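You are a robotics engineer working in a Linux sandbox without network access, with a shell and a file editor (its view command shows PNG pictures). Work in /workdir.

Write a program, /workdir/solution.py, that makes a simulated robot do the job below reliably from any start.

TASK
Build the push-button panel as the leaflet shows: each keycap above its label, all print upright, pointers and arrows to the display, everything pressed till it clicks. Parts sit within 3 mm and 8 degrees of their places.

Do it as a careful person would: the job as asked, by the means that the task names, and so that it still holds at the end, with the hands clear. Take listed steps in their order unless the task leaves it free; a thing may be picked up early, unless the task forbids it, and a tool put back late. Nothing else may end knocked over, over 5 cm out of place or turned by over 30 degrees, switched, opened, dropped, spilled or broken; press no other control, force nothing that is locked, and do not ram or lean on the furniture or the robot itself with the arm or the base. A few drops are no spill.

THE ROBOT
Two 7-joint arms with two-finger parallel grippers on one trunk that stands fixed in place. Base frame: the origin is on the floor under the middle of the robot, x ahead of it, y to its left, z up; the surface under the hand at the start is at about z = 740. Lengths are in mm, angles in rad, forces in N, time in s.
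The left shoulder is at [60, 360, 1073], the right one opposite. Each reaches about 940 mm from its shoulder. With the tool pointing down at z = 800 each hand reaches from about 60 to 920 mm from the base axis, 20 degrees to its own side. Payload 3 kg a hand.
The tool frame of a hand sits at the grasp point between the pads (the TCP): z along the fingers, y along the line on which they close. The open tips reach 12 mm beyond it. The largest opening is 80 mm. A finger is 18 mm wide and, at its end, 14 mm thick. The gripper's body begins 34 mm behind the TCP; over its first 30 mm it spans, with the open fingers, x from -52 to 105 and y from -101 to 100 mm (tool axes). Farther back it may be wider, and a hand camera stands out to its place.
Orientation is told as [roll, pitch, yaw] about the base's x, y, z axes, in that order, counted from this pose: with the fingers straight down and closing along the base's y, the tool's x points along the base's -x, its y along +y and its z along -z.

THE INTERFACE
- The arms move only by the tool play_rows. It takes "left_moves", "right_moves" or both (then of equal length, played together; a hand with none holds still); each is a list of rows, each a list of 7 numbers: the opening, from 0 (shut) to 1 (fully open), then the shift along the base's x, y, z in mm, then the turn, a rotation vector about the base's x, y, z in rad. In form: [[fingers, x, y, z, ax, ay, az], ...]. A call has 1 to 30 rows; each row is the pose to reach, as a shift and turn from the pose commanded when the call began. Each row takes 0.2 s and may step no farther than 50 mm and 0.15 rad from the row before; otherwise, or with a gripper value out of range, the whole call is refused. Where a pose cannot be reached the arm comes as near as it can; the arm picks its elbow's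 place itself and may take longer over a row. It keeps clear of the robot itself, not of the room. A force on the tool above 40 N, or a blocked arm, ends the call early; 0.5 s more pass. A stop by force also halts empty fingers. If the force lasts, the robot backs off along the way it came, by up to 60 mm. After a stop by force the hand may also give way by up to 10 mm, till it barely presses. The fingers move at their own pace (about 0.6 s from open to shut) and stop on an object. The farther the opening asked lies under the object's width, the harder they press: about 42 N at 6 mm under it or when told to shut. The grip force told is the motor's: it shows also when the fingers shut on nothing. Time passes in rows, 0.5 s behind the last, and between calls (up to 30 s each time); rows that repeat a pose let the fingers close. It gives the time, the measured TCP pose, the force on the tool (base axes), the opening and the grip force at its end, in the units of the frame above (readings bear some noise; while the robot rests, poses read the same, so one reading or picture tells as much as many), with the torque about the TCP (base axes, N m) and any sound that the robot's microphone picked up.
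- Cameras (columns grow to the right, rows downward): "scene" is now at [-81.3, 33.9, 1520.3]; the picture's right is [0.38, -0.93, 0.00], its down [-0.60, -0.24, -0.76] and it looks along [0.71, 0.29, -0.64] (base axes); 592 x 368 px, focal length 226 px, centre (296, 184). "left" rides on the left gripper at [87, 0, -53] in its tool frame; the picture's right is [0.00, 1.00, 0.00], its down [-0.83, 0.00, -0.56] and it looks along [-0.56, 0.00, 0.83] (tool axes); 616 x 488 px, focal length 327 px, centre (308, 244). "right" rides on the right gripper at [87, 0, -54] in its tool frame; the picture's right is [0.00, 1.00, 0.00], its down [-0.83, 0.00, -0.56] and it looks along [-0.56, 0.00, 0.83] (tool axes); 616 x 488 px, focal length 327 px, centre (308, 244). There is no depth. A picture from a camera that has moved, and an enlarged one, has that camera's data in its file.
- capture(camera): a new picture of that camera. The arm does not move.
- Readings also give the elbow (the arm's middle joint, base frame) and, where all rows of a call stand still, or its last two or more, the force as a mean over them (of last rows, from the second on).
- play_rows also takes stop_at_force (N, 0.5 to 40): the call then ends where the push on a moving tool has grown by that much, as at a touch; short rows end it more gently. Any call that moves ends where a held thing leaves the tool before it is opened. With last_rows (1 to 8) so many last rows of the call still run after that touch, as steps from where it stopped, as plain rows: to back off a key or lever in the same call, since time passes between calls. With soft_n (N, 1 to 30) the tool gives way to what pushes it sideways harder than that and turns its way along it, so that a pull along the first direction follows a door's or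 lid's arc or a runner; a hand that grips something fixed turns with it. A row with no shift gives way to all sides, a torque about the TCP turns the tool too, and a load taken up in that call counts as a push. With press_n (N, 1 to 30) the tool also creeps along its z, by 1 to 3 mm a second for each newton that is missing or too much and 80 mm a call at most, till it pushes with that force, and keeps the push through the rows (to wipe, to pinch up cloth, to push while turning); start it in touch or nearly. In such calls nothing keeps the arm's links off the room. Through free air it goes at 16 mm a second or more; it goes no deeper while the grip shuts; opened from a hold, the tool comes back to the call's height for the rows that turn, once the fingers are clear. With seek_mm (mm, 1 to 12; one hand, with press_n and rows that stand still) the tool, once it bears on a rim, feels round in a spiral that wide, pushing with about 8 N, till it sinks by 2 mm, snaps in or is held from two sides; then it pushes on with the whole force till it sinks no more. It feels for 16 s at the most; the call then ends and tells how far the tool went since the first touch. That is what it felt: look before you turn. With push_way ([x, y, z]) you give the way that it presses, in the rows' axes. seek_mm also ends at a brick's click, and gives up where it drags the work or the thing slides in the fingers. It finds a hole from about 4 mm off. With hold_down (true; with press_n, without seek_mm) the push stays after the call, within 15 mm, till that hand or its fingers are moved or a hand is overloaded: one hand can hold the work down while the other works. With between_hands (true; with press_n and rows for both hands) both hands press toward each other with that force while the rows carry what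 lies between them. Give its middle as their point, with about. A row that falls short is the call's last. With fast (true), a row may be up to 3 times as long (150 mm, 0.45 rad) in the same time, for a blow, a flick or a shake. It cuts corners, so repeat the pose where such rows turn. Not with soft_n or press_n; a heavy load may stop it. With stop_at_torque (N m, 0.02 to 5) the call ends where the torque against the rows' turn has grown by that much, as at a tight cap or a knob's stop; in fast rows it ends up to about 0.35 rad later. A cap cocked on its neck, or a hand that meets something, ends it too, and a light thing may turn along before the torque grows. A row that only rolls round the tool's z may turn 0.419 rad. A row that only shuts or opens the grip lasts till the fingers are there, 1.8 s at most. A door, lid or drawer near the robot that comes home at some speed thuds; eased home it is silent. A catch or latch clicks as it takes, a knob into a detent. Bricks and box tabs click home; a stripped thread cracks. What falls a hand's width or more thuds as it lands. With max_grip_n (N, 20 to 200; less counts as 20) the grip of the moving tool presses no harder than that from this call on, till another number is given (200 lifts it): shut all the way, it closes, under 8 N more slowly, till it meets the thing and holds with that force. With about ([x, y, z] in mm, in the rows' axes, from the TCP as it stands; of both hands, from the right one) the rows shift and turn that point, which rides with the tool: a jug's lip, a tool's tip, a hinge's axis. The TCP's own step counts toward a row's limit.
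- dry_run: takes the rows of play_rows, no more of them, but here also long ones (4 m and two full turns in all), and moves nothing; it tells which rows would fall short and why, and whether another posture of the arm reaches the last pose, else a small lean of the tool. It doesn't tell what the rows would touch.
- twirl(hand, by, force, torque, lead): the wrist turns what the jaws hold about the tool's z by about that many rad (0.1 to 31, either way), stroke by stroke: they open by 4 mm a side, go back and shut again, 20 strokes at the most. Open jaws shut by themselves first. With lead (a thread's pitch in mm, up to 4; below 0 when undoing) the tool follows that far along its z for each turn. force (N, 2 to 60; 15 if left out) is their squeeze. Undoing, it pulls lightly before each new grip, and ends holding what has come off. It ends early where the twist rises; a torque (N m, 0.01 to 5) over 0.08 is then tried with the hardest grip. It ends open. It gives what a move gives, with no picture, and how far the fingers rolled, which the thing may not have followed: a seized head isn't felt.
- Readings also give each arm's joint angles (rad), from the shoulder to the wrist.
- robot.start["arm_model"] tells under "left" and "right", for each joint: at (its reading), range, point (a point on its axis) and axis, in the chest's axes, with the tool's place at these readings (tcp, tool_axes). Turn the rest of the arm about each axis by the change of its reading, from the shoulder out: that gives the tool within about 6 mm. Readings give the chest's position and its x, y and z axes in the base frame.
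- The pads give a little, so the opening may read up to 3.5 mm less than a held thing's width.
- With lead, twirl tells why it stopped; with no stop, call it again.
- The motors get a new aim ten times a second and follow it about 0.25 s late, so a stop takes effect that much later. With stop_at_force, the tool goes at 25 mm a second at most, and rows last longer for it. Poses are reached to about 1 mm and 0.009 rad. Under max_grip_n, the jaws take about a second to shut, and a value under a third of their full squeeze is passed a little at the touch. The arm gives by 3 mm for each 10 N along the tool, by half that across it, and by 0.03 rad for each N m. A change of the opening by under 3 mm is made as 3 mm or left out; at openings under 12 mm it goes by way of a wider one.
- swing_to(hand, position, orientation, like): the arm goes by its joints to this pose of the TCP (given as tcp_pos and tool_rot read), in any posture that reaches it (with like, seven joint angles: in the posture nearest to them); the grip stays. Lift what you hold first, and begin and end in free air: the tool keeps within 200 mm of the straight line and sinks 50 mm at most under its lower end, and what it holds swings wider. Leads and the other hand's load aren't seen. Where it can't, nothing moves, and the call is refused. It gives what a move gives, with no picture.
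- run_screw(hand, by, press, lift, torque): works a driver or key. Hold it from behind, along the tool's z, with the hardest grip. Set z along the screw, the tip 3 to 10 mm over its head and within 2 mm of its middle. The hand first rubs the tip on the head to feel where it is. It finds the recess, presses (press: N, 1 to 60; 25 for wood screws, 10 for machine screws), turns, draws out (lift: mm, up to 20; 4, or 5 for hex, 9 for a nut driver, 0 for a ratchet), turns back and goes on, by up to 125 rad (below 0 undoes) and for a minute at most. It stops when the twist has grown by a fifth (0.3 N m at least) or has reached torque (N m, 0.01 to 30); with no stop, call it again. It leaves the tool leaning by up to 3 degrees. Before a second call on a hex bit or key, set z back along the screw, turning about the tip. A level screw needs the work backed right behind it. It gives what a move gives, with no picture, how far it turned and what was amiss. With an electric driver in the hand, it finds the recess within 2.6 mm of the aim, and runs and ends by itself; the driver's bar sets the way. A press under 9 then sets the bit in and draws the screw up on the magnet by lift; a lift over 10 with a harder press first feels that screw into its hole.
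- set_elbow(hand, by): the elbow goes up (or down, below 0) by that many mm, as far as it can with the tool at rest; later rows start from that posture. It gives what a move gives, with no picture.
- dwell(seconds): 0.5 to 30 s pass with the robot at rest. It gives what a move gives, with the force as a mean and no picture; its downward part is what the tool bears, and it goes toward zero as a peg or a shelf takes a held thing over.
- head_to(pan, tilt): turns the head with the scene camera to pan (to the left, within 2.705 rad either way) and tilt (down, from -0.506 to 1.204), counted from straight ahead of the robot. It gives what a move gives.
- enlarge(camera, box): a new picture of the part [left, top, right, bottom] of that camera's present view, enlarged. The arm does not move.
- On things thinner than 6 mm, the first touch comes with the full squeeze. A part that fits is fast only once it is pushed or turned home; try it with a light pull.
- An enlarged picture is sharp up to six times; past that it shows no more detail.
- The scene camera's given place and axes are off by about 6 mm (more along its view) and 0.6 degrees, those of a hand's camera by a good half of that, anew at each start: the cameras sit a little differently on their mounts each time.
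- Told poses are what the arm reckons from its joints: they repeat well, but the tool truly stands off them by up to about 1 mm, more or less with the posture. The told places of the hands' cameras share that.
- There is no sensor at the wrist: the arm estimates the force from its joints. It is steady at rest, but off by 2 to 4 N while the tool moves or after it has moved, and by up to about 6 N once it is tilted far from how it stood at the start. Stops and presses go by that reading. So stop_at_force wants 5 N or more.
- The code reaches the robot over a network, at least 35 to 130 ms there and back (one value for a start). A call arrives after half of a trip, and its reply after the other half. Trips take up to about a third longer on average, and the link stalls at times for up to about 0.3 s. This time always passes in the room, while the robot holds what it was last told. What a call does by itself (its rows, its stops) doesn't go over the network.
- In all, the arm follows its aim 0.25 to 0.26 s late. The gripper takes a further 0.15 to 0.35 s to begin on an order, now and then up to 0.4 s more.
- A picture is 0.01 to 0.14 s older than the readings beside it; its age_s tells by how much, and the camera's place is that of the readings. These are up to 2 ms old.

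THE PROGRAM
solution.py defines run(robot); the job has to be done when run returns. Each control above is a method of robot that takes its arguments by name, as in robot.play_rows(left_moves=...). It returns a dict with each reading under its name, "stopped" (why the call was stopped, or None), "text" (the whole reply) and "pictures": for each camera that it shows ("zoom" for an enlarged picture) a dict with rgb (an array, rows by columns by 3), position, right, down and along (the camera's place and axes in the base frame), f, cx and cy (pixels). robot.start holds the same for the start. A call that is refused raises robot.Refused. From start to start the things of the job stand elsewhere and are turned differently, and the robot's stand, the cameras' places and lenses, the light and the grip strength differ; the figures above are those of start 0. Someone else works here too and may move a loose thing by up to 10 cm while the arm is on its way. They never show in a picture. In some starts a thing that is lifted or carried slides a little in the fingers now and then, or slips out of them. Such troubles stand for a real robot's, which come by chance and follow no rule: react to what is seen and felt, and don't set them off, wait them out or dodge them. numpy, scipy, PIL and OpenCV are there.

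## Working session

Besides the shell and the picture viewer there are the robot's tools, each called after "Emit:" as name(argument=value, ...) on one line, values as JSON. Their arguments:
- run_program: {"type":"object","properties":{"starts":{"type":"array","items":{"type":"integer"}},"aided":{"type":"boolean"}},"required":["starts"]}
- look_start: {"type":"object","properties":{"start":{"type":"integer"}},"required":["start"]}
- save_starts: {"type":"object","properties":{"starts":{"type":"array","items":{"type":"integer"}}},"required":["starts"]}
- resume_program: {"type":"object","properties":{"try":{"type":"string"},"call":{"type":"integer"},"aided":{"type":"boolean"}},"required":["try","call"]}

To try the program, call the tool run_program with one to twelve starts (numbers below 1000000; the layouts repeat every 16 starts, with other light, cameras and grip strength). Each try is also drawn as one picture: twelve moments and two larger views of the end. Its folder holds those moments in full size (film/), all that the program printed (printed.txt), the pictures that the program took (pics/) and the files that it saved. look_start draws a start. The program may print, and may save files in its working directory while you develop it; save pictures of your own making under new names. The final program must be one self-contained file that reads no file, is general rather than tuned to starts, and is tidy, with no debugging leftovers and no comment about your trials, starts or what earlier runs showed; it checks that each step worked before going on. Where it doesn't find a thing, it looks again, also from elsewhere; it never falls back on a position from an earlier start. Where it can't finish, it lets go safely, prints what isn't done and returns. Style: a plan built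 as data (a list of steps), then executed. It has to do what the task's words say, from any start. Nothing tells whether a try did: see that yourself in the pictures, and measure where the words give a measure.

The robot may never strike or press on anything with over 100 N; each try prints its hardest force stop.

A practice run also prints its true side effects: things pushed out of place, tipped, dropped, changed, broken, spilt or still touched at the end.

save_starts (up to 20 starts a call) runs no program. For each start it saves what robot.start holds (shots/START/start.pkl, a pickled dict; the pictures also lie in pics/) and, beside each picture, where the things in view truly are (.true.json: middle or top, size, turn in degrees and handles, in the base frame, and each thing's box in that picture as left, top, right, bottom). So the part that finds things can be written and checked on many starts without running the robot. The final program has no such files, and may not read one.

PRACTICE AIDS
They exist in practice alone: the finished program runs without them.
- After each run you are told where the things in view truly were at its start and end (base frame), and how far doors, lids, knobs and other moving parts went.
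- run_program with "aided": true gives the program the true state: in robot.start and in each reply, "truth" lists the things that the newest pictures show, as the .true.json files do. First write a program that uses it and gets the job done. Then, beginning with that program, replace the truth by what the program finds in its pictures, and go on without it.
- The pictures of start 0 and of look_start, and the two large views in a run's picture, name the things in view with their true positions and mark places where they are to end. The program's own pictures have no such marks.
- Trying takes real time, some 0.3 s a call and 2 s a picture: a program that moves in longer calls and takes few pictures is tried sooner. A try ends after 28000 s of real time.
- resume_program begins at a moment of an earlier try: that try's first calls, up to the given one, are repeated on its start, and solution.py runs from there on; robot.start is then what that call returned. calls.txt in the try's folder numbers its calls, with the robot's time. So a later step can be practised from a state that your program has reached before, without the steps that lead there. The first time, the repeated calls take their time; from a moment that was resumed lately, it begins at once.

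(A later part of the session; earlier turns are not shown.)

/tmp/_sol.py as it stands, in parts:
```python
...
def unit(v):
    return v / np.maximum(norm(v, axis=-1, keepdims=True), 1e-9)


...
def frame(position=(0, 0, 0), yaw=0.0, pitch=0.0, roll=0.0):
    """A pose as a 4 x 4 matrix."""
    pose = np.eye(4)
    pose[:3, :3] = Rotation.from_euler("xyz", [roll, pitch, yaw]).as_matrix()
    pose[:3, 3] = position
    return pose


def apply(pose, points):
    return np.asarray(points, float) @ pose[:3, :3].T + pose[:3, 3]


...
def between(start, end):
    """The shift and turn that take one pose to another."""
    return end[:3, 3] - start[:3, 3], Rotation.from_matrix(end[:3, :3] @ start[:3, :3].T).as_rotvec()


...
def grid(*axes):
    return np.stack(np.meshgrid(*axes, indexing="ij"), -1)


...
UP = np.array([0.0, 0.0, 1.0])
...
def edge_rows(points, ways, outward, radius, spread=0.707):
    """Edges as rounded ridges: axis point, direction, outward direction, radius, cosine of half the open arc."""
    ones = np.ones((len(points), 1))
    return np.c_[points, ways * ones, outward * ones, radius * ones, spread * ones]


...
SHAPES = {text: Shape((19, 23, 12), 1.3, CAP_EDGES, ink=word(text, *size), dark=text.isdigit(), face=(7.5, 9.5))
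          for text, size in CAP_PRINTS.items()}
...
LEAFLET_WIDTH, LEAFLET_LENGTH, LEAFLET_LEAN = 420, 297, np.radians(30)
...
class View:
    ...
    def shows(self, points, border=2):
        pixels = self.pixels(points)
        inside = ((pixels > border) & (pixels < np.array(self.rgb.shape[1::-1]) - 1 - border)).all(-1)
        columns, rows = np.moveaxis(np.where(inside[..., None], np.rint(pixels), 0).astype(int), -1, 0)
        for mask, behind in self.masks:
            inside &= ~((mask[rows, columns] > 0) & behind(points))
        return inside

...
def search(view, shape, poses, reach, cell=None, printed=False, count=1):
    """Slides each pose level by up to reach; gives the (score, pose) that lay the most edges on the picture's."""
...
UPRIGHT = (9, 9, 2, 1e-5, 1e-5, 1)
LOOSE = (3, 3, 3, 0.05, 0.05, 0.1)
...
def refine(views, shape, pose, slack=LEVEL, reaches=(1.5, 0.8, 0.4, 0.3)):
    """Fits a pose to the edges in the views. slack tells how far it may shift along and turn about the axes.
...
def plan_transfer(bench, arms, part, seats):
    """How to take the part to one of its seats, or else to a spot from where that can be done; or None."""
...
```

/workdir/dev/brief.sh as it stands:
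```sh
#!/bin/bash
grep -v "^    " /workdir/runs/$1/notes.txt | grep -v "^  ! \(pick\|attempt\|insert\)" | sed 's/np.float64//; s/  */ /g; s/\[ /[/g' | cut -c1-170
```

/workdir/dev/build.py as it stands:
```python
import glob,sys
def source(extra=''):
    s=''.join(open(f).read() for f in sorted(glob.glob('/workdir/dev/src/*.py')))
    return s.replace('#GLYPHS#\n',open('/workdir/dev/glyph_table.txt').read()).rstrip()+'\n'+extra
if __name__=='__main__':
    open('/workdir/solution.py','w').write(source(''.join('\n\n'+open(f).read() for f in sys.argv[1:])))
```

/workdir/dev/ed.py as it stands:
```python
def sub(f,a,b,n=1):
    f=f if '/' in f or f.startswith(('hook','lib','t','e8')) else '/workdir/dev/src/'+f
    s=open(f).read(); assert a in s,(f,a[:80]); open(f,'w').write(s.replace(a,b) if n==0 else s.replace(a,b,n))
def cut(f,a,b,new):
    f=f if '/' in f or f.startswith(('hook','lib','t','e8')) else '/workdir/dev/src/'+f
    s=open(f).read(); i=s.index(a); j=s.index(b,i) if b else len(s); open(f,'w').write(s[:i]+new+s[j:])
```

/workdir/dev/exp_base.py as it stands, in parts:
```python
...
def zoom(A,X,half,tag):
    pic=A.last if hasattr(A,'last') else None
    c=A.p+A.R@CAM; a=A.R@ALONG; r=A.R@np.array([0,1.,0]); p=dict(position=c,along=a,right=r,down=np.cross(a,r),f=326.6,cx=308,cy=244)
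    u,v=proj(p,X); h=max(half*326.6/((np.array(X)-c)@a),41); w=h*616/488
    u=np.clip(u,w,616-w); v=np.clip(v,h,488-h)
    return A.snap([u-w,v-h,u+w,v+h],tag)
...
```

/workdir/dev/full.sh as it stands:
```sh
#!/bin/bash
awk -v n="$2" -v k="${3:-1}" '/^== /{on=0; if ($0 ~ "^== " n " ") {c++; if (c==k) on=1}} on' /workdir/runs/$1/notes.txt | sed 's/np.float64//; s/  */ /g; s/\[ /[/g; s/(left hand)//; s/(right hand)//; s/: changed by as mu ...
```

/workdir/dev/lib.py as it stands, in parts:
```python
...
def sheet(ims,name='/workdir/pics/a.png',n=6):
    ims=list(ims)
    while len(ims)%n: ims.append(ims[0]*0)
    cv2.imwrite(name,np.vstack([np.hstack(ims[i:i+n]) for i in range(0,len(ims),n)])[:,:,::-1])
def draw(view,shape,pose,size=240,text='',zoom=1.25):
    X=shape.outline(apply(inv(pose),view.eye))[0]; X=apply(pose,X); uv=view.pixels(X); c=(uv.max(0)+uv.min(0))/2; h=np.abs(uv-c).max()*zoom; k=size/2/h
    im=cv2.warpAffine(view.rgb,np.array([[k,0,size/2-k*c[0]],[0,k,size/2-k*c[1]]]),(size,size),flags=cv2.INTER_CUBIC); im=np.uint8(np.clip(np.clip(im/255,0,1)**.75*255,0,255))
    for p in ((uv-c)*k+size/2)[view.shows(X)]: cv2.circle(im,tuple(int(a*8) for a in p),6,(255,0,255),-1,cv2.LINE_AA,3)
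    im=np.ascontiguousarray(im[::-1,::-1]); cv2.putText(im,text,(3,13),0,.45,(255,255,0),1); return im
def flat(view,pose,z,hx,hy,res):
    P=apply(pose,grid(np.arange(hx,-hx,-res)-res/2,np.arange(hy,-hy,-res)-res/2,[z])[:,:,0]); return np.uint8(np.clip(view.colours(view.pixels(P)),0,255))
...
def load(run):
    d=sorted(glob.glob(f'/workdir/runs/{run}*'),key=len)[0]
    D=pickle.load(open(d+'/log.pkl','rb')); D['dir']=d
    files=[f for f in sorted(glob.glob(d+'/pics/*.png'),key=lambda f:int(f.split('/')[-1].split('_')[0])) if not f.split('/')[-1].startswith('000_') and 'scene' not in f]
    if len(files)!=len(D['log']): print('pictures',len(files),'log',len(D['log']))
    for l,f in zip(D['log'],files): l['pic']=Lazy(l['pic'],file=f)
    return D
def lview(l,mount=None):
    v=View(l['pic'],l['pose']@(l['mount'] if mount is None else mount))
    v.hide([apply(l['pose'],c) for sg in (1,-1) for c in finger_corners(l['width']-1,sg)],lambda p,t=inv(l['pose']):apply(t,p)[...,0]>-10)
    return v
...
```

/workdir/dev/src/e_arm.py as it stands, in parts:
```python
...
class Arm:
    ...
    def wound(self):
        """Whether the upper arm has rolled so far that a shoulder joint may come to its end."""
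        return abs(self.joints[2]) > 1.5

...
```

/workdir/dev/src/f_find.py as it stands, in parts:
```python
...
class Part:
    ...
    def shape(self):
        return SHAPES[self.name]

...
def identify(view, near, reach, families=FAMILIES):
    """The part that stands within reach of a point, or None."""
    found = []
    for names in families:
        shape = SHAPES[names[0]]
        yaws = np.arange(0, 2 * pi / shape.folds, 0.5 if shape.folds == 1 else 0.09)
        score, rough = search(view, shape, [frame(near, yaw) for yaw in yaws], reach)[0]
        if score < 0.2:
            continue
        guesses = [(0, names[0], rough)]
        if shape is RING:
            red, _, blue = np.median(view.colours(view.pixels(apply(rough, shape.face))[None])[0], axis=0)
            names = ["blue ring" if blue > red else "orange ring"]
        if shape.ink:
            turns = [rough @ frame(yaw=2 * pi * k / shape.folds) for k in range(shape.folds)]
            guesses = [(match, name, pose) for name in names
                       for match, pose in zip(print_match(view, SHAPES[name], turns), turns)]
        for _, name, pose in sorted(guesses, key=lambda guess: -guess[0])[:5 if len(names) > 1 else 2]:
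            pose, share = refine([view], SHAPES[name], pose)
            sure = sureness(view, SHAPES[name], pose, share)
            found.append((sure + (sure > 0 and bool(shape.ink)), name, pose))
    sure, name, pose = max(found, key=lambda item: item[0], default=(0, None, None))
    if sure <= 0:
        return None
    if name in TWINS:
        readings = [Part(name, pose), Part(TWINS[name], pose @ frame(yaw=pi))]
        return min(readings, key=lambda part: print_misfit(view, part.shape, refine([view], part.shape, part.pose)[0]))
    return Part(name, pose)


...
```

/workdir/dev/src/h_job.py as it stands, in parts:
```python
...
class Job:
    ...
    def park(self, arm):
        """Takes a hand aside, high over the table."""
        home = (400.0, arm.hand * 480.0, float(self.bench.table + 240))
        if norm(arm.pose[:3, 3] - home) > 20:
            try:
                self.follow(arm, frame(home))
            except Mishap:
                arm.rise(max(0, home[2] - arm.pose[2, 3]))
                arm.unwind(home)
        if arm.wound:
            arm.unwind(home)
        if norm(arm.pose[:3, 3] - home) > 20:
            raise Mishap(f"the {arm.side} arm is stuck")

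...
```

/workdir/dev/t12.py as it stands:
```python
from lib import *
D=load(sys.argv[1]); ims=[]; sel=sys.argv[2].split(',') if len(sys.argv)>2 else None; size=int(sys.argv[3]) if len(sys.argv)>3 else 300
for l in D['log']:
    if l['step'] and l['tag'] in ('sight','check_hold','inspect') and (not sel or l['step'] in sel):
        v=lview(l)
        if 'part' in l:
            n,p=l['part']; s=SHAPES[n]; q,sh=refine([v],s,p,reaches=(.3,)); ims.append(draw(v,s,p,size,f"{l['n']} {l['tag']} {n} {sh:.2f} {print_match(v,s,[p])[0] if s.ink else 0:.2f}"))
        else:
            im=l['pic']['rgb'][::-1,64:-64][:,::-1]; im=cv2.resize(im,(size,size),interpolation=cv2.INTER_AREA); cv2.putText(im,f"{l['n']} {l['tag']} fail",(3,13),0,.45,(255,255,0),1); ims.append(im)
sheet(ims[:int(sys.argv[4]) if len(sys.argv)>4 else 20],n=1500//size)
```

```bash
cd /workdir/dev && cat > odd.sh <<'E'
#!/bin/bash
# anomalies of runs
for r in "$@"; do for d in /workdir/runs/${r}*; do echo "## $(basename $d) $(cat $d/printed.txt | head -3 | cut -c1-200)"
awk '/^== /{n=$2} /^  ! (pick|attempt|insert|free_hands)/&&last==$0{next}
/^  ! |LOST|^press|^unwind|pick False|None$|silent/{ if ($0~/silent/ && (n~/blue|orange|spring/)) next; m=$0; sub(/^  ! [a-z_]* /,"! ",m); if (m!=prev) print n": "m; prev=m; next} !/^    /{prev=""}
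/^plan_transfer.*False\)/{print n": relay"} /^feel_in/{f++} END{print "feel_in",f}' $d/notes.txt | sed 's/np.float64//; s/  */ /g; s/Mishap//' | cut -c1-200 | tr '\n' ';'; echo; done; done
E
chmod +x odd.sh; ./odd.sh 022; python - <<'E'
from lib import *
for r in (5,10,6,3):
    D=load(f'022_start{r}')
    for side in ('left','right'):
        J=np.array([m['joints'] for m in D['moves'] if m['side']==side]); print(r,side,J.min(0),J.max(0))
E
```

```text
## 022_start10 
spring: ! ('the spring does not go on');1: unwind left [399.47 479.49 978.9 ] [0.141, -0.494, -0.51, 2.772, -0.321, 0.84, -0.099];5: ! ('the 5 does not go on');STOP: relay;feel_in 10;
## 022_start3 
spring: pick False False;9: relay;feel_in 10;
## 022_start5 
display: ! ('the display is no longer there');bezel: relay;spring: relay;8: relay;feel_in 12;
## 022_start6 
8: unwind left [400.8 479.68 980.11] [0.141, -0.497, -0.51, 2.77, -0.321, 0.841, -0.096];feel_in 12;
5 left [-2.09 -1.11 -0.11  0.87 -1.84  0.14 -3.12] [0.65 1.35 2.68 2.78 1.06 1.93 2.03]
5 right [-0.17 -0.46 -0.37  0.92 -1.22  0.18 -2.85] [0.85 1.15 0.61 2.78 0.4  1.54 1.77]
10 left [-2.57 -0.5  -0.5   0.86 -1.16  0.18 -3.05] [0.64 1.26 2.19 2.78 0.44 1.53 1.68]
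10 right [-0.37 -0.65 -0.92  0.77 -1.36  0.1  -2.56] [1.3  1.36 0.65 2.78 1.03 1.46 1.92]
6 left [-0.23 -0.66 -2.4   0.84 -1.22  0.1  -3.09] [2.1  1.27 0.59 2.78 0.74 1.51 1.61]
6 right [-0.27 -0.47 -0.32  0.8  -1.28  0.16 -2.79] [0.75 1.27 0.61 2.78 0.38 1.49 1.61]
3 left [-0.27 -0.45 -0.2   0.79 -1.19  0.31 -3.17] [0.66 1.3  0.62 2.78 0.21 1.5  1.67]
3 right [-0.42 -0.45 -0.31  0.72 -1.45  0.2  -2.33] [0.63 1.38 0.7  2.79 1.22 1.48 1.77]
```

View /workdir/runs/022_start5/film.png

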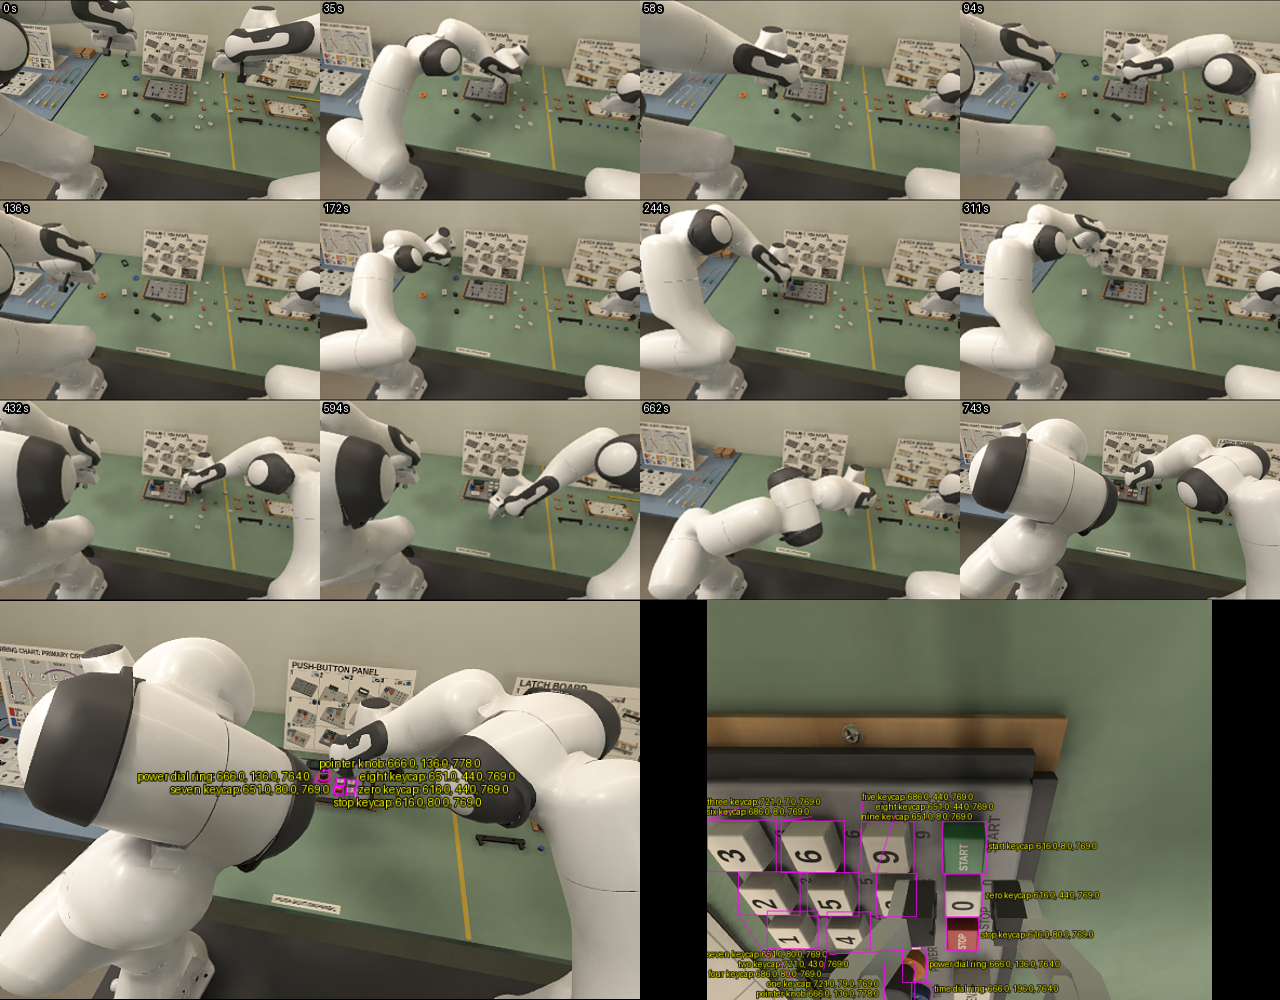

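```bash
cd /workdir/dev && grep -h "l follow\|unwind\|^== \|plan_tr" ../runs/022_start5/notes.txt | sed 's/np.float64//g; s/  */ /g; s/\[ /[/g; s/err.* w / /' | awk '/^== 7/{on=1} on' | cut -c1-150;  grep -h "l follow\|unwind" ../runs/022_start10/notes.txt | sed 's/np.float64//g; s/  */ /g; s/\[ /[/g; s/err.* w / /' | tail -22 | cut -c1-150; ./full.sh 022_start10 spring | head -30
```

```text
== 7 58
plan_transfer 7 [623.31 -122.37 740.24] [0. 0. 63.2] ('right', '[0. 0. 13.6] [0. 0. 0.]', 12, 6, (6.1), True)
== 8 59
plan_transfer 8 [422.56 -105.06 740.24] [-0. 0. 171.6] ('right', '[0. 0. 13.6] [0. 0. -90.]', 12, 10, (5.0), False)
plan_transfer 8 [489.67 -19. 740.24] [0. 0. 135.1] ('right', '[0. 0. 13.6] [0. 0. 90.]', 12, 2.4, (11.0), True)
== 9 60
plan_transfer 9 [497.31 -120.57 740.24] [-0. -0. 140.2] ('left', '[0. 0. 13.6] [0. 0. -90.]', 12, 2.4, (11.1), True)
 627.7 l follow<g [496.52 -120.91 781.32]  29.6 [-1.7 -0.9 2.4 1.7 0.8 0.8 1.2] 
 636.1 l follow<g [651.69 8.71 804.13]  18.4 [-2.1 -0.9 2.5 1.6 0.7 0.9 -1.4] 
== STOP 60
plan_transfer STOP [562.99 -138.4 740.24] [-0. 0. -74.1] ('left', '[0. 0. 13.6] [0. 0. 0.]', 12, 6, (6.0), True)
 656.6 l follow<g [399.35 479.82 980.33]  35.4 [-1.2 -0.7 0.9 2.7 0.6 1. -0.8] 
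 660.6 l follow<g [562.65 -138.68 782.13]  35.4 [-1.8 -1. 2.4 1.5 0.8 0.9 -0.9] 
 667.6 l follow<g [615.86 80.27 802.95]  22.6 [-1.8 -1. 2.2 1.9 1. 0.9 -0.1] 
== 0 60
plan_transfer 0 [461.89 44.67 740.24] [-0. 0. -98.8] ('left', '[0. 0. 13.6] [0. 0. -90.]', 12, 2.4, (10.9), True)
 685.7 l follow<g [400.17 480.19 979.1 ]  29.6 [-1.2 -0.7 0.9 2.7 0.7 1. -0.9] 
 692.2 l follow<g [462.87 44.59 780.9 ]  29.6 [-1.9 -0.5 2.6 2.3 0.6 0.4 -3.1] 
 700.1 l follow<g [615.99 45.97 803.65]  18.4 [-1.9 -0.9 2.3 1.8 0.9 0.9 -1.6] 
== START 61
plan_transfer START [623.97 -210.14 740.24] [0. 0. 85.3] ('right', '[0. 0. 13.6] [0. 0. 90.]', 12, 2.4, (10.9), True)
 713.0 l follow<g [398.94 479.66 979.23]  21.4 [-1.4 -0.8 1. 2.7 0.8 1.1 -1. ] 
 116.5 l follow<g [794.6 274.27 781.39]  37.8 [0.2 1. -0.1 1.3 0.1 0.9 1.4] 
 126.8 l follow<g [766.04 16.23 802.4 ]  25.2 [0.2 1.2 0.4 0.9 -0.4 1.1 -1. ] 
 139.0 l follow<g [390.51 98.86 781.11]  52.2 [0.2 0.3 0.3 2.6 -0.5 0.2 0. ] 
 145.6 l follow<g [766.68 16.05 803.55]  39.2 [0.2 1.2 0.4 0.9 -0.4 1.1 -1. ] 
 159.6 l follow<g [399.24 479.4 978.75]  46.2 [-0.5 -0.4 0.2 2.8 0.1 0.8 -0.4] 
 187.9 l follow<g [683.64 195.4 780.85]  58.2 [0. 0.7 0.3 1.8 -0.3 0.6 1.2] 
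 193.9 l follow<g [714.68 -14.5 802.86]  45.1 [0.3 1. 0.3 1.2 -0.3 1. 1.4] 
 207.6 l follow<g [631.78 261.88 781.09]  42.1 [-0.6 0.8 0.7 2. -0.8 0.7 -1.1] 
 215.9 l follow<g [714.58 46.57 802.61]  28.9 [-0.2 1.2 1. 1.4 -1. 1.1 -3. ] 
 237.8 l follow<g [561.82 260.31 780.18]  41.9 [-0.1 0.5 0.2 2.3 -0.3 0.4 1.3] 
 244.9 l follow<g [715.06 -14.22 802.91]  29.3 [0.3 1. 0.4 1.2 -0.4 1. 0.7] 
 261.9 l follow<g [744.58 185.88 781. ]  25.3 [-0.2 1. 0.5 1.5 -0.6 0.9 -0.6] 
 268.4 l follow<g [656.67 16.32 802.48]  12.1 [-0. 0.9 0.6 1.6 -0.7 0.9 -0.7] 
 280.3 l follow<g [398.55 479.17 978.73]  19.1 [-0.8 -0.5 0.5 2.8 0.3 0.8 -0.6] 
 304.0 l follow<g [454.55 6.07 950.53]  19.1 [-1.2 -0.3 1.9 2.2 0.4 0.8 0.4] 
 311.4 l follow<g [400.69 477.99 979.34]  19.1 [-0.8 -0.5 0.5 2.8 0.3 0.8 -0.6] 
 336.1 l follow<g [731.09 261.29 780.34]  62.3 [-0.3 0.9 0.5 1.6 -0.5 0.8 0.6] 
 347.6 l follow<g [656.37 14.91 801.58]  49.5 [-0.2 1.1 0.9 1.6 -1. 1. -2.1] 
 367.4 l follow<g [397.87 480.39 979.5 ]  56.5 [-2.6 0.7 2.2 2.7 -0.7 1. 0.2] 
unwind left [399.47 479.49 978.9 ] [0.141, -0.494, -0.51, 2.772, -0.321, 0.84, -0.099]
 499.7 l follow<g [455.87 6.99 952.3 ]  56.5 [0.6 0.1 0.1 2.3 -0. 0.8 0.7] 
 505.1 l follow<g [399.81 479.52 980.33]  56.5 [0.1 -0.5 -0.5 2.8 -0.3 0.8 -0.1] 
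== spring 34
plan_transfer spring [745.22 186.16 739.12] [-0. 0. 5.7] ('left', '[0. 0. 13.6] [0. 0. -75.]', 12, 6, (6.5), True)
 261.9 l follow<g [744.58 185.88 781. ] err [-0.64 -0.27 0.28] [-3. 1. 5.] F [0.3 0.9 0.2] w 25.3 [-0.2 1. 0.5 1.5 -0.6 0.9 -0.6] 
sight spring [744.94 184.76 739.17] [-0. -0. 4.4]
 262.7 l move<pick [745.27 184.42 766.88] err [-0.17 -0.44 -0.89] [-3. 1. 6.] F [2. 1.1 -0.2] w 25.3 
 264.5 l move<lower [744.97 184.52 752.38] err [-0.47 -0.34 -0.39] [-3. 1. 6.] F [0.9 -0.1 0.4] w 25.3 
 265.8 l open<pick [745.07 184.52 752.48] err [-0.37 -0.34 -0.29] [-3. 1. -2.] F [0.8 0.4 0.6] w 12.1 
pick True [-0.3 0. -13.31] [0.1 -0.1 73.7]
 268.4 l follow<g [656.67 16.32 802.48] err [-0.88 0.28 0.06] [2. 1. 4.] F [0.3 0.6 0.5] w 12.1 [-0. 0.9 0.6 1.6 -0.7 0.9 -0.7] 
check_hold [-0.68 0.06 -12.61] [0.2 -0.6 74. ]
 269.2 l move<insert [657.38 14.88 788.19] err [-1. -0.98 -0.45] [2. 1. 0.] F [0.3 0. 0.5] w 12.1 
seat_here [0.19 0.56 0. ] [0.3 0.2 -0.1]
check_hold [1.28 -0.01 -17.07] [-0.4 -0.4 74.4]
 270.1 l move<insert [658.61 18.76 785.58] err [0.22 0.41 -0.38] [1. -3. -2.] F [0.3 0.6 -1. ] w 12.1 
 271.9 l move<lower [658.61 18.86 778.68] err [0.22 0.51 3.22] [-0. -3. -1.] F [0.5 -0.2 0.1] w 12.1 stopped in row 6 
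 272.6 l push<insert [658.51 18.76 778.68] err [0.15 -0.34 2.88] [-2. -2. 1.] F [0.9 0.2 5. ] w 12.1 
 273.4 l push<insert [658.51 18.76 778.68] err [0.21 -0.45 4.08] [-2. -2. 1.] F [0. 1. 7.] w 12.1 
 274.1 l ease<push [658.51 18.76 778.68] err [-0.09 -0.04 -0.12] [2. 2. -2.] F [0.5 -0.4 -0.5] w 12.1 
 275.6 l open<let_go [658.51 18.76 778.68] err [-0.09 -0.04 -0.12] [3. 2. -2.] F [0.6 -0.5 -0.9] w 19.1 
 276.5 l rise<let_go [658.31 18.26 806.68] err [-0.29 -0.54 -0.12] [3. 2. -2.] F [-1.2 0. -0.8] w 19.1 
seat_here [-0.02 0.65 0.03] [0.3 0. -0. ]
inspect [4.8 1.1] silent
plan_transfer spring [658.09 21.7 760.29] [-1.1 -1.1 -16.4] ('right', '[0. 0. 14.81] [0. 8.6 105. ]', 12, 6, (10.3), True)
 280.3 l follow<g [398.55 479.17 978.73] err [-1.45 -0.83 -0.38] [-3. 0. 0.] F [1.1 -0.8 -0.6] w 19.1 [-0.8 -0.5 0.5 2.8 0.3 0.8 -0.6] 
 283.7 r follow<g [657.08 23.84 804.04] err [-0.81 1.77 0.95] [-2. 3. -0.] F [0.2 0.6 1.5] w 24.9 [0.6 0.9 -0. 1.4 -0.1 1. -0.9] 
sight spring [658.43 23.2 760.59] [0. 0. -76.1]
 284.5 r move<pick [658.8 23.03 790.25] err [-0.45 1.03 -0.02] [0. 2. -0.] F [0.4 0.4 0.8] w 24.9 
 286.3 r move<lower [658.6 22.93 775.25] err [-0.65 0.93 -0.02] [0. 2. -0.] F [1.4 0. 2. ] w 24.9 
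 287.4 r open<pick [658.6 22.83 775.15] err [-0.65 0.83 -0.12] [0. 2. -0.] F [1.4 -0.1 1.9] w 12.2 
pick True [2.53 0. -14.34] [2.4 8.3 -164.5]
```

```bash
cd /workdir/dev && python - <<'E'
from ed import *
sub('e_arm.py','return abs(self.joints[2]) > 1.5','return abs(self.joints[2]) > 1.2')
sub('h_job.py','home = (400.0, arm.hand * 480.0, float(self.bench.table + 240))','home = (600.0, arm.hand * 540.0, float(self.bench.table + 200))')
E
python t12.py 022_start10 spring 375 12; ./brief.sh 022_start10 | awk '/^== /{on=($2=="spring")} on'
```

```text
== spring 34
plan_transfer spring [745.22 186.16 739.12] [-0. 0. 5.7] ('left', '[0. 0. 13.6] [0. 0. -75.]', 12, 6, (6.5), True)
sight spring [744.94 184.76 739.17] [-0. -0. 4.4]
pick True [-0.3 0. -13.31] [0.1 -0.1 73.7]
check_hold [-0.68 0.06 -12.61] [0.2 -0.6 74. ]
seat_here [0.19 0.56 0. ] [0.3 0.2 -0.1]
check_hold [1.28 -0.01 -17.07] [-0.4 -0.4 74.4]
seat_here [-0.02 0.65 0.03] [0.3 0. -0. ]
inspect [4.8 1.1] silent
plan_transfer spring [658.09 21.7 760.29] [-1.1 -1.1 -16.4] ('right', '[0. 0. 14.81] [0. 8.6 105. ]', 12, 6, (10.3), True)
sight spring [658.43 23.2 760.59] [0. 0. -76.1]
pick True [2.53 0. -14.34] [2.4 8.3 -164.5]
check_hold [-3.49 0.02 -13.12] [-3.5 -14.4 -163.8]
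seat_here [0.48 0.38 0.05] [0.2 0. -1. ]
check_hold [-4.07 0.36 -12.27] [-5. -18.7 -163.5]
check_hold [-3.02 0.25 -13.09] [-4.7 -18.9 -163.6]
plan_transfer spring [514.59 6.42 739.12] [0. 0. -74.7] ('right', '[0. 0. 13.6] [0. 0. 165.]', 12, 6, (6.5), True)
sight spring [513.98 6.75 738.7 ] [0. -0. -134.3]
pick True [0.51 0. -13.91] [0.2 -0. 135.3]
check_hold [-0.74 0.26 -13.03] [0.8 -0.5 135.7]
seat_here [0.46 0.72 0.14] [0.5 0.1 -1. ]
check_hold [-1.42 0.32 -12.57] [0.9 -0.8 135.6]
seat_here [0.55 0.64 0.08] [0.3 0.1 -1.2]
inspect [0.8 1.6] silent
```

View /workdir/pics/a.png

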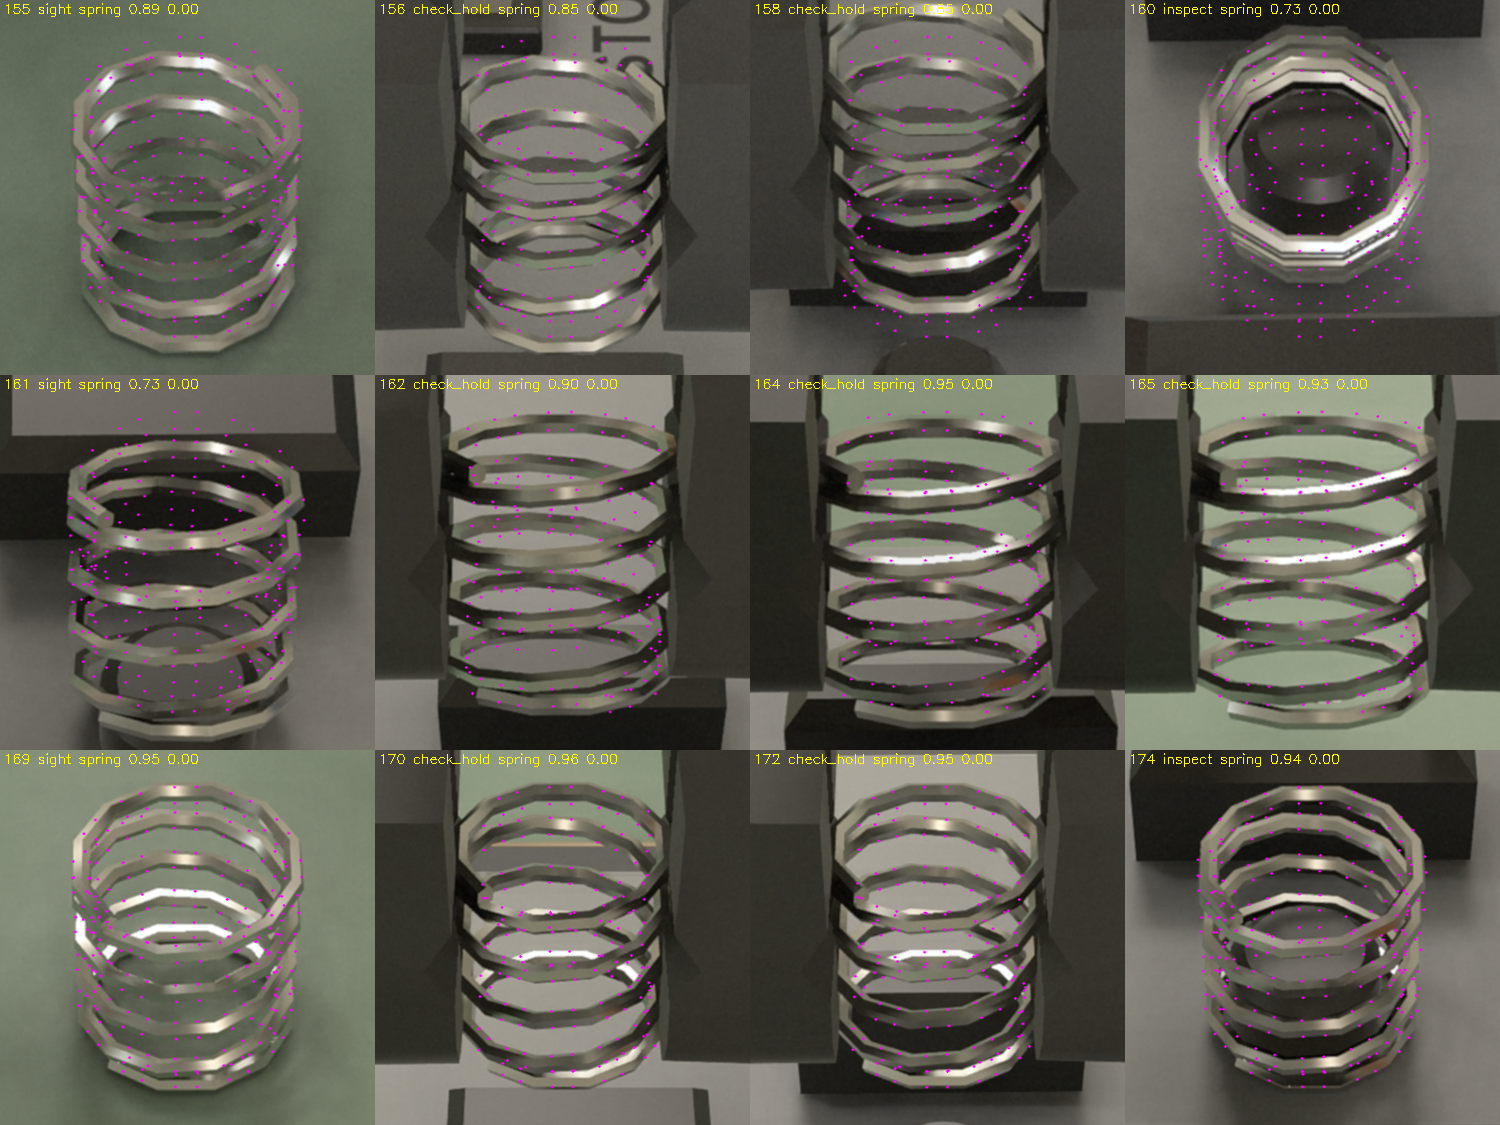

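```bash
cd /workdir/dev && python - <<'E'
from ed import *
sub('f_find.py','''        score, rough = search(view, shape, [frame(near, yaw) for yaw in yaws], reach)[0]
        if score < 0.2:
            continue
        guesses = [(0, names[0], rough)]
''','''        scored = search(view, shape, [frame(near, yaw) for yaw in yaws], reach, count=5)
        score, rough = scored[0]
        if score < 0.2:
            continue
        guesses = [(score, names[0], pose) for score, pose in scored]
''')
sub('f_find.py','[:5 if len(names) > 1 else 2]:','[:2 if shape.ink and len(names) == 1 else 5]:')
E
cat > t32.py <<'E'
from lib import *
ims=[]
for d in sorted(glob.glob('/workdir/runs/01[3-9]*')+glob.glob('/workdir/runs/02[2-9]*')):
    try: D=load(d.split('/')[-1])
    except Exception: continue
    for l in D['log']:
        if l['tag']=='sight' and 'part' in l and l['part'][0]=='spring':
            v=lview(l); n,p=l['part']; s=SHAPES[n]; old=refine([v],s,p,reaches=(.3,))[1]
            near=np.r_[p[:2,3],D['panel'][2,3]-20 if p[2,3]<750 else p[2,3]]
            f=identify(v,near,9,[['spring']]); q,sh=refine([v],s,f.pose,UPRIGHT)
            best=max([refine([v],s,refine([v],s,r)[0],UPRIGHT) for _,r in search(v,s,[frame(near,y) for y in np.arange(0,6.28,.25)],9,count=25)],key=lambda x:x[1])
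            print(d[-11:],l['n'],round(old,2),round(sh,2),round(best[1],2),between(p,q)[0],np.degrees(between(p,q)[1][2]).round(),between(q,best[0])[0],np.degrees(between(q,best[0])[1][2]).round())
            ims.append(draw(v,s,q,250,f"{d[-11:]} {sh:.2f}"))
sheet(ims[:24],n=6)
E
python t32.py
```

```text
/013_start1 156 0.8 0.95 0.95 [-0.11  0.69 -0.18] 22.0 [ 0.01 -0.07  0.13] 28.0
/015_start2 298 0.87 0.9 0.92 [ 0.11  0.66 -0.21] 60.0 [-0.02 -0.41  0.06] 60.0
/016_start2 178 0.95 0.96 0.96 [-0.02  0.07 -0.1 ] -1.0 [ 0.08 -0.33  0.58] 31.0
/016_start2 186 0.89 0.92 0.95 [-0.22  0.27  0.63] -60.0 [ 0.2  -0.28  0.39] 179.0
/016_start2 195 0.94 0.93 0.94 [ 0.01 -0.97  0.15] -117.0 [-0.    0.07  0.12] 30.0
/016_start2 204 0.91 0.91 0.94 [-0.05  0.7  -0.26] 62.0 [ 0.03 -0.44  0.38] -16.0
/016_start2 215 0.89 0.93 0.95 [-0.03  0.26  0.76] 121.0 [ 0.01  0.03 -0.3 ] -30.0
/016_start2 224 0.91 0.95 0.95 [ 0.02 -0.77 -0.11] 66.0 [ 0.01 -0.54  0.54] 176.0
/016_start2 240 0.84 0.9 0.9 [0.15 0.99 0.31] -89.0 [ 0.03  0.05 -0.41] -60.0
/016_start2 249 0.95 0.96 0.96 [ 0.1  -0.95  0.8 ] -27.0 [-0.04  0.76 -0.58] 30.0
/016_start2 256 0.89 0.93 0.95 [ 0.05 -0.01  0.11] 21.0 [ 0.03 -0.38  1.16] 91.0
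/016_start3 159 0.92 0.91 0.92 [ 0.06 -0.18  0.04] 31.0 [-0.05  0.16 -0.08] -31.0
/016_start3 168 0.92 0.94 0.97 [ 0.02 -0.63  0.42] -30.0 [-0.01  0.2  -0.77] -59.0
/016_start3 175 0.93 0.94 0.95 [-0.01  0.12 -0.14] -0.0 [-0.01  0.12 -0.1 ] 0.0
/016_start3 184 0.95 0.93 0.95 [ 0.   -0.01  0.01] -0.0 [ 0.02 -0.62 -0.65] -148.0
/016_start3 191 0.92 0.92 0.95 [0.01 0.44 0.51] 117.0 [0.   0.17 0.03] 30.0
/016_start3 199 0.9 0.93 0.95 [-0.01  0.17  0.37] 60.0 [ 0.02 -0.2  -0.83] -120.0
/016_start6 236 0.9 0.94 0.95 [-0.07 -0.09  0.93] 121.0 [-0.07 -0.08  0.12] 28.0
/016_start6 248 0.92 0.93 0.94 [ 0.04  0.16 -0.08] -29.0 [-0.24 -0.99 -0.05] 118.0
/016_start6 259 0.95 0.95 0.95 [-0.08 -0.45 -0.63] -28.0 [0. 0. 0.] 0.0
/019_start1 156 0.96 0.96 0.96 [ 0.   -0.   -0.01] -0.0 [0. 0. 0.] 0.0
019_start10 168 0.85 0.95 0.95 [-0.36  1.03 -0.19] -152.0 [-0.04  0.12  0.14] -1.0
019_start10 177 0.9 0.94 0.94 [ 0.03 -0.23  0.45] 29.0 [0. 0. 0.] 0.0
019_start13 179 0.92 0.93 0.93 [-0.02  0.05 -0.17] -29.0 [0. 0. 0.] 0.0
022_start10 155 0.89 0.94 0.95 [-0.31  0.92 -0.02] -116.0 [-0.05  0.12  0.15] -1.0
022_start10 161 0.73 0.69 0.79 [-0.37 -1.65  0.2 ] -118.0 [0.32 0.37 0.17] -68.0
022_start10 169 0.95 0.93 0.95 [-0.01  0.63 -0.41] 30.0 [ 0.01 -0.57  0.37] -30.0
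/022_start3 163 0.93 0.91 0.92 [ 0.38 -0.97 -0.5 ] 89.0 [-0.31  0.7  -0.1 ] -119.0
/022_start3 164 0.93 0.92 0.92 [ 0.05 -0.1  -0.14] -1.0 [0. 0. 0.] 0.0
/022_start5 194 0.93 0.92 0.93 [-0.   -0.    0.01] -0.0 [ 0.11 -0.11  0.  ] 153.0
/022_start5 196 0.92 0.93 0.94 [-0.1  -0.21  0.81] 120.0 [0.01 0.07 0.29] 27.0
/022_start6 183 0.89 0.94 0.94 [ 0.02 -0.08  0.71] 90.0 [0. 0. 0.] 0.0
```

```bash
cd /workdir/dev && cat > t33.py <<'E'
from lib import *
from scipy.optimize import minimize
def coil2(radius, wire, a, z0, z1, z2, z3, turns=5):
    along = np.linspace(0, turns, 12 * turns + 1)
    z = np.interp(along, [0, a, turns - a, turns], [z0, z1, z2, z3])
    knots = np.c_[radius * np.cos(2 * pi * along), radius * np.sin(2 * pi * along), z]
    steps = np.diff(knots, axis=0)
    return np.concatenate([edge_rows(knots[:-1] + t * steps, unit(steps), UP, wire, -2) for t in (0.3, 0.7)])
D=load('022_start10'); L={l['n']:l for l in D['log']}
ims=[]
for n in (164,170,169):
    l=L[n]; v=lview(l); s=SHAPES['spring']; p=l['part'][1]
    c=[refine([v],s,r,LOOSE) for _,r in search(v,s,[p@frame(yaw=y) for y in np.arange(0,6.28,.13)],3,count=25)]
    q,sh=max(c,key=lambda x:x[1]); print(n,sh,np.degrees(between(p,q)[1]))
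    im=draw(v,s,q,700,f'{sh:.2f}',1.1); ims.append(im)
sheet(ims[:2],n=2)
E
python t33.py
```

```text
164 0.9595375722543352 [  0.03  -2.46 -32.62]
170 0.963855421686747 [-0.09  0.42 15.08]
169 0.9458333333333333 [-0.03  0.72 35.88]
```

View /workdir/pics/a.png

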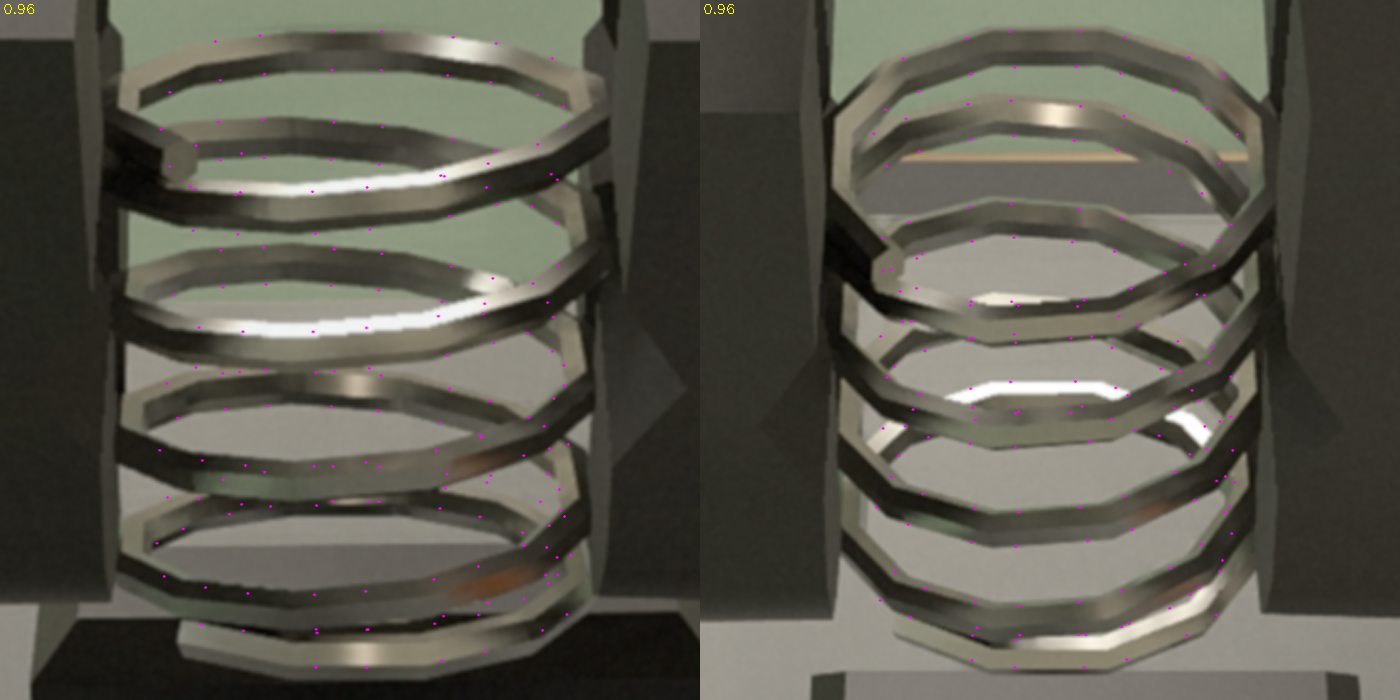

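```bash
cd /workdir/runs && for r in 010_start1 011_start1 012_start1 013_start1 013_start2 014_start1 015_start2; do echo $r; awk '/^== /{n=$2} n~/blue|orange|spring/ && /push|press/{match($0,/F \[[^]]*\]/); s=substr($0,RSTART,RLENGTH); k=split(s,a," "); f=a[k]+0; if(f>m[n])m[n]=f; if ($0~/heard/) h[n]=1} END{for(n in m) printf "%s %s %s; ",n,m[n],h[n]; print ""}' $r/notes.txt 2>/dev/null; done; ls /workdir/pics | head -50
```

```text
010_start1

011_start1

012_start1
blue 7.7 ; 
013_start1
orange 5.3 ; spring 3.9 ; blue 4.7 ; 
013_start2
orange 7.1 ; blue 4.6 ; 
014_start1
015_start2
orange 4.8 ; spring 3.9 ; blue 5.1 ; 
a.png
b.png
scenes0.png
scenes1.png
```

```bash
cd /workdir && cat dev/leaf.py | head -30; ls runs/00[2-5]*/pics | head -60
```

```text
import sys; sys.path.insert(0,'dev')
from fitparts import *
sift=cv2.SIFT_create(); VV=V1[:3]+V2[:5]+V2[15:20]+V2[9:10]
K=[sift.detectAndCompute(cv2.resize(cv2.cvtColor(v['pic']['rgb'],cv2.COLOR_RGB2GRAY),None,fx=2,fy=2),None) for v in VV]
pts3=[]
def ray(v,p): d=v['R']@np.array([(p[0]/2+.25-308)/326.6,(p[1]/2+.25-244)/326.6,1]); return d/norm(d)
for i in range(len(VV)):
  for j in range(i):
    if norm(VV[i]['c']-VV[j]['c'])<60: continue
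    for a,b in cv2.BFMatcher().knnMatch(K[i][1],K[j][1],2):
        if a.distance<.7*b.distance:
            d1=ray(VV[i],K[i][0][a.queryIdx].pt); d2=ray(VV[j],K[j][0][a.trainIdx].pt)
            t,e=np.linalg.lstsq(np.c_[d1,-d2],VV[j]['c']-VV[i]['c'],rcond=None)[:2]
            X=VV[i]['c']+d1*t[0]
            if len(e) and e[0]<.2 and 800<X[0]<950 and X[2]>748 and abs(X[1]-100)<150: pts3.append(X)
X=np.array(pts3); print(len(X),X.min(0),X.max(0))
r=least_squares(lambda p:p[0]+p[1]*(X[:,1]-100)+p[2]*(X[:,2]-740)-X[:,0],[820,0,.2],loss='cauchy'); print(r.x*[1,100,100],np.degrees(np.arctan(r.x[2])),np.median(abs(r.fun)))
p=r.x; ims=[]
sc=[dict(pic=l['pic'],c=l['pic']['position'],R=np.stack([l['pic'][k] for k in('right','down','along')],1)) for l in L if l['tag']=='scene']
for v in [V2[0],V2[15],sc[1]]:
    zs=np.arange(1050,720,-1.); ys=np.arange(330,-130,-1.); Z,Y=np.meshgrid(zs,ys,indexing='ij')
    uv=P(v,np.stack([p[0]+p[1]*(Y-100)+p[2]*(Z-740),Y,Z],-1)).astype(np.float32); im=cv2.remap(v['pic']['rgb'],uv[...,0],uv[...,1],cv2.INTER_CUBIC)
    im[::50,::4]=(255,0,0); im[::4,30::50]=(255,0,0); ims.append(im)
a=np.hstack(ims); b=np.hstack([V2[7]['pic']['rgb'],V2[11]['pic']['rgb']]); b=np.pad(b,((0,0),(0,a.shape[1]-b.shape[1]),(0,0)))
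cv2.imwrite('pics/a.png',np.vstack([a,b])[:,:,::-1])
runs/002_start1/pics:
000_left.json
000_left.png
000_right.json
000_right.png
000_scene.json
000_scene.png

runs/003_start1/pics:
000_left.json
000_left.png
000_right.json
000_right.png
000_scene.json
000_scene.png
001_zoom.json
001_zoom.png
002_zoom.json
002_zoom.png
003_zoom.json
003_zoom.png
004_left.json
004_left.png

runs/004_start0/pics:
000_left.json
000_left.png
000_right.json
000_right.png
000_scene.json
000_scene.png
003_scene.json
003_scene.png
004_zoom.json
004_zoom.png
005_zoom.json
005_zoom.png

runs/004_start2/pics:
000_left.json
000_left.png
000_right.json
000_right.png
000_scene.json
000_scene.png
003_scene.json
003_scene.png
004_zoom.json
004_zoom.png
005_zoom.json
005_zoom.png

runs/004_start3/pics:
000_left.json
000_left.png
000_right.json
000_right.png
000_scene.json
000_scene.png
003_scene.json
```

```bash
cd /workdir && python - <<'E'
import cv2,glob,numpy as np
f=sorted(glob.glob('runs/003_start1/pics/*zoom.png')); print(f)
ims=[cv2.resize(cv2.imread(x),(740,500)) for x in f[:4]]
while len(ims)<4: ims.append(ims[0]*0)
cv2.imwrite('pics/a.png',np.vstack([np.hstack(ims[:2]),np.hstack(ims[2:])]))
E
cd dev; python - <<'E'
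from lib import *
D=load('022_start6'); lf=list(D['leaflets'].values())[0]; best=None
M=lf@frame(pitch=-(pi/2-LEAFLET_LEAN))
pts=apply(M,grid(np.linspace(0,297,10),np.linspace(-210,210,10),[0]))
R=[]
for l in D['log']:
    if not l['args']:
        v=lview(l); R.append((v.shows(pts).mean(),l['n']))
R.sort(reverse=True); print(R[:5])
ims=[flat(lview(D['log'][n]),M@frame((148,0,0)),0,150,212,.55) for _,n in R[:2]]
cv2.imwrite('/workdir/pics/b.png',np.hstack(ims)[:,:,::-1])
E
```

```text
['runs/003_start1/pics/001_zoom.png', 'runs/003_start1/pics/002_zoom.png', 'runs/003_start1/pics/003_zoom.png']
[(np.float64(0.62), 33), (np.float64(0.58), 110), (np.float64(0.37), 13), (np.float64(0.35), 90), (np.float64(0.31), 136)]
```

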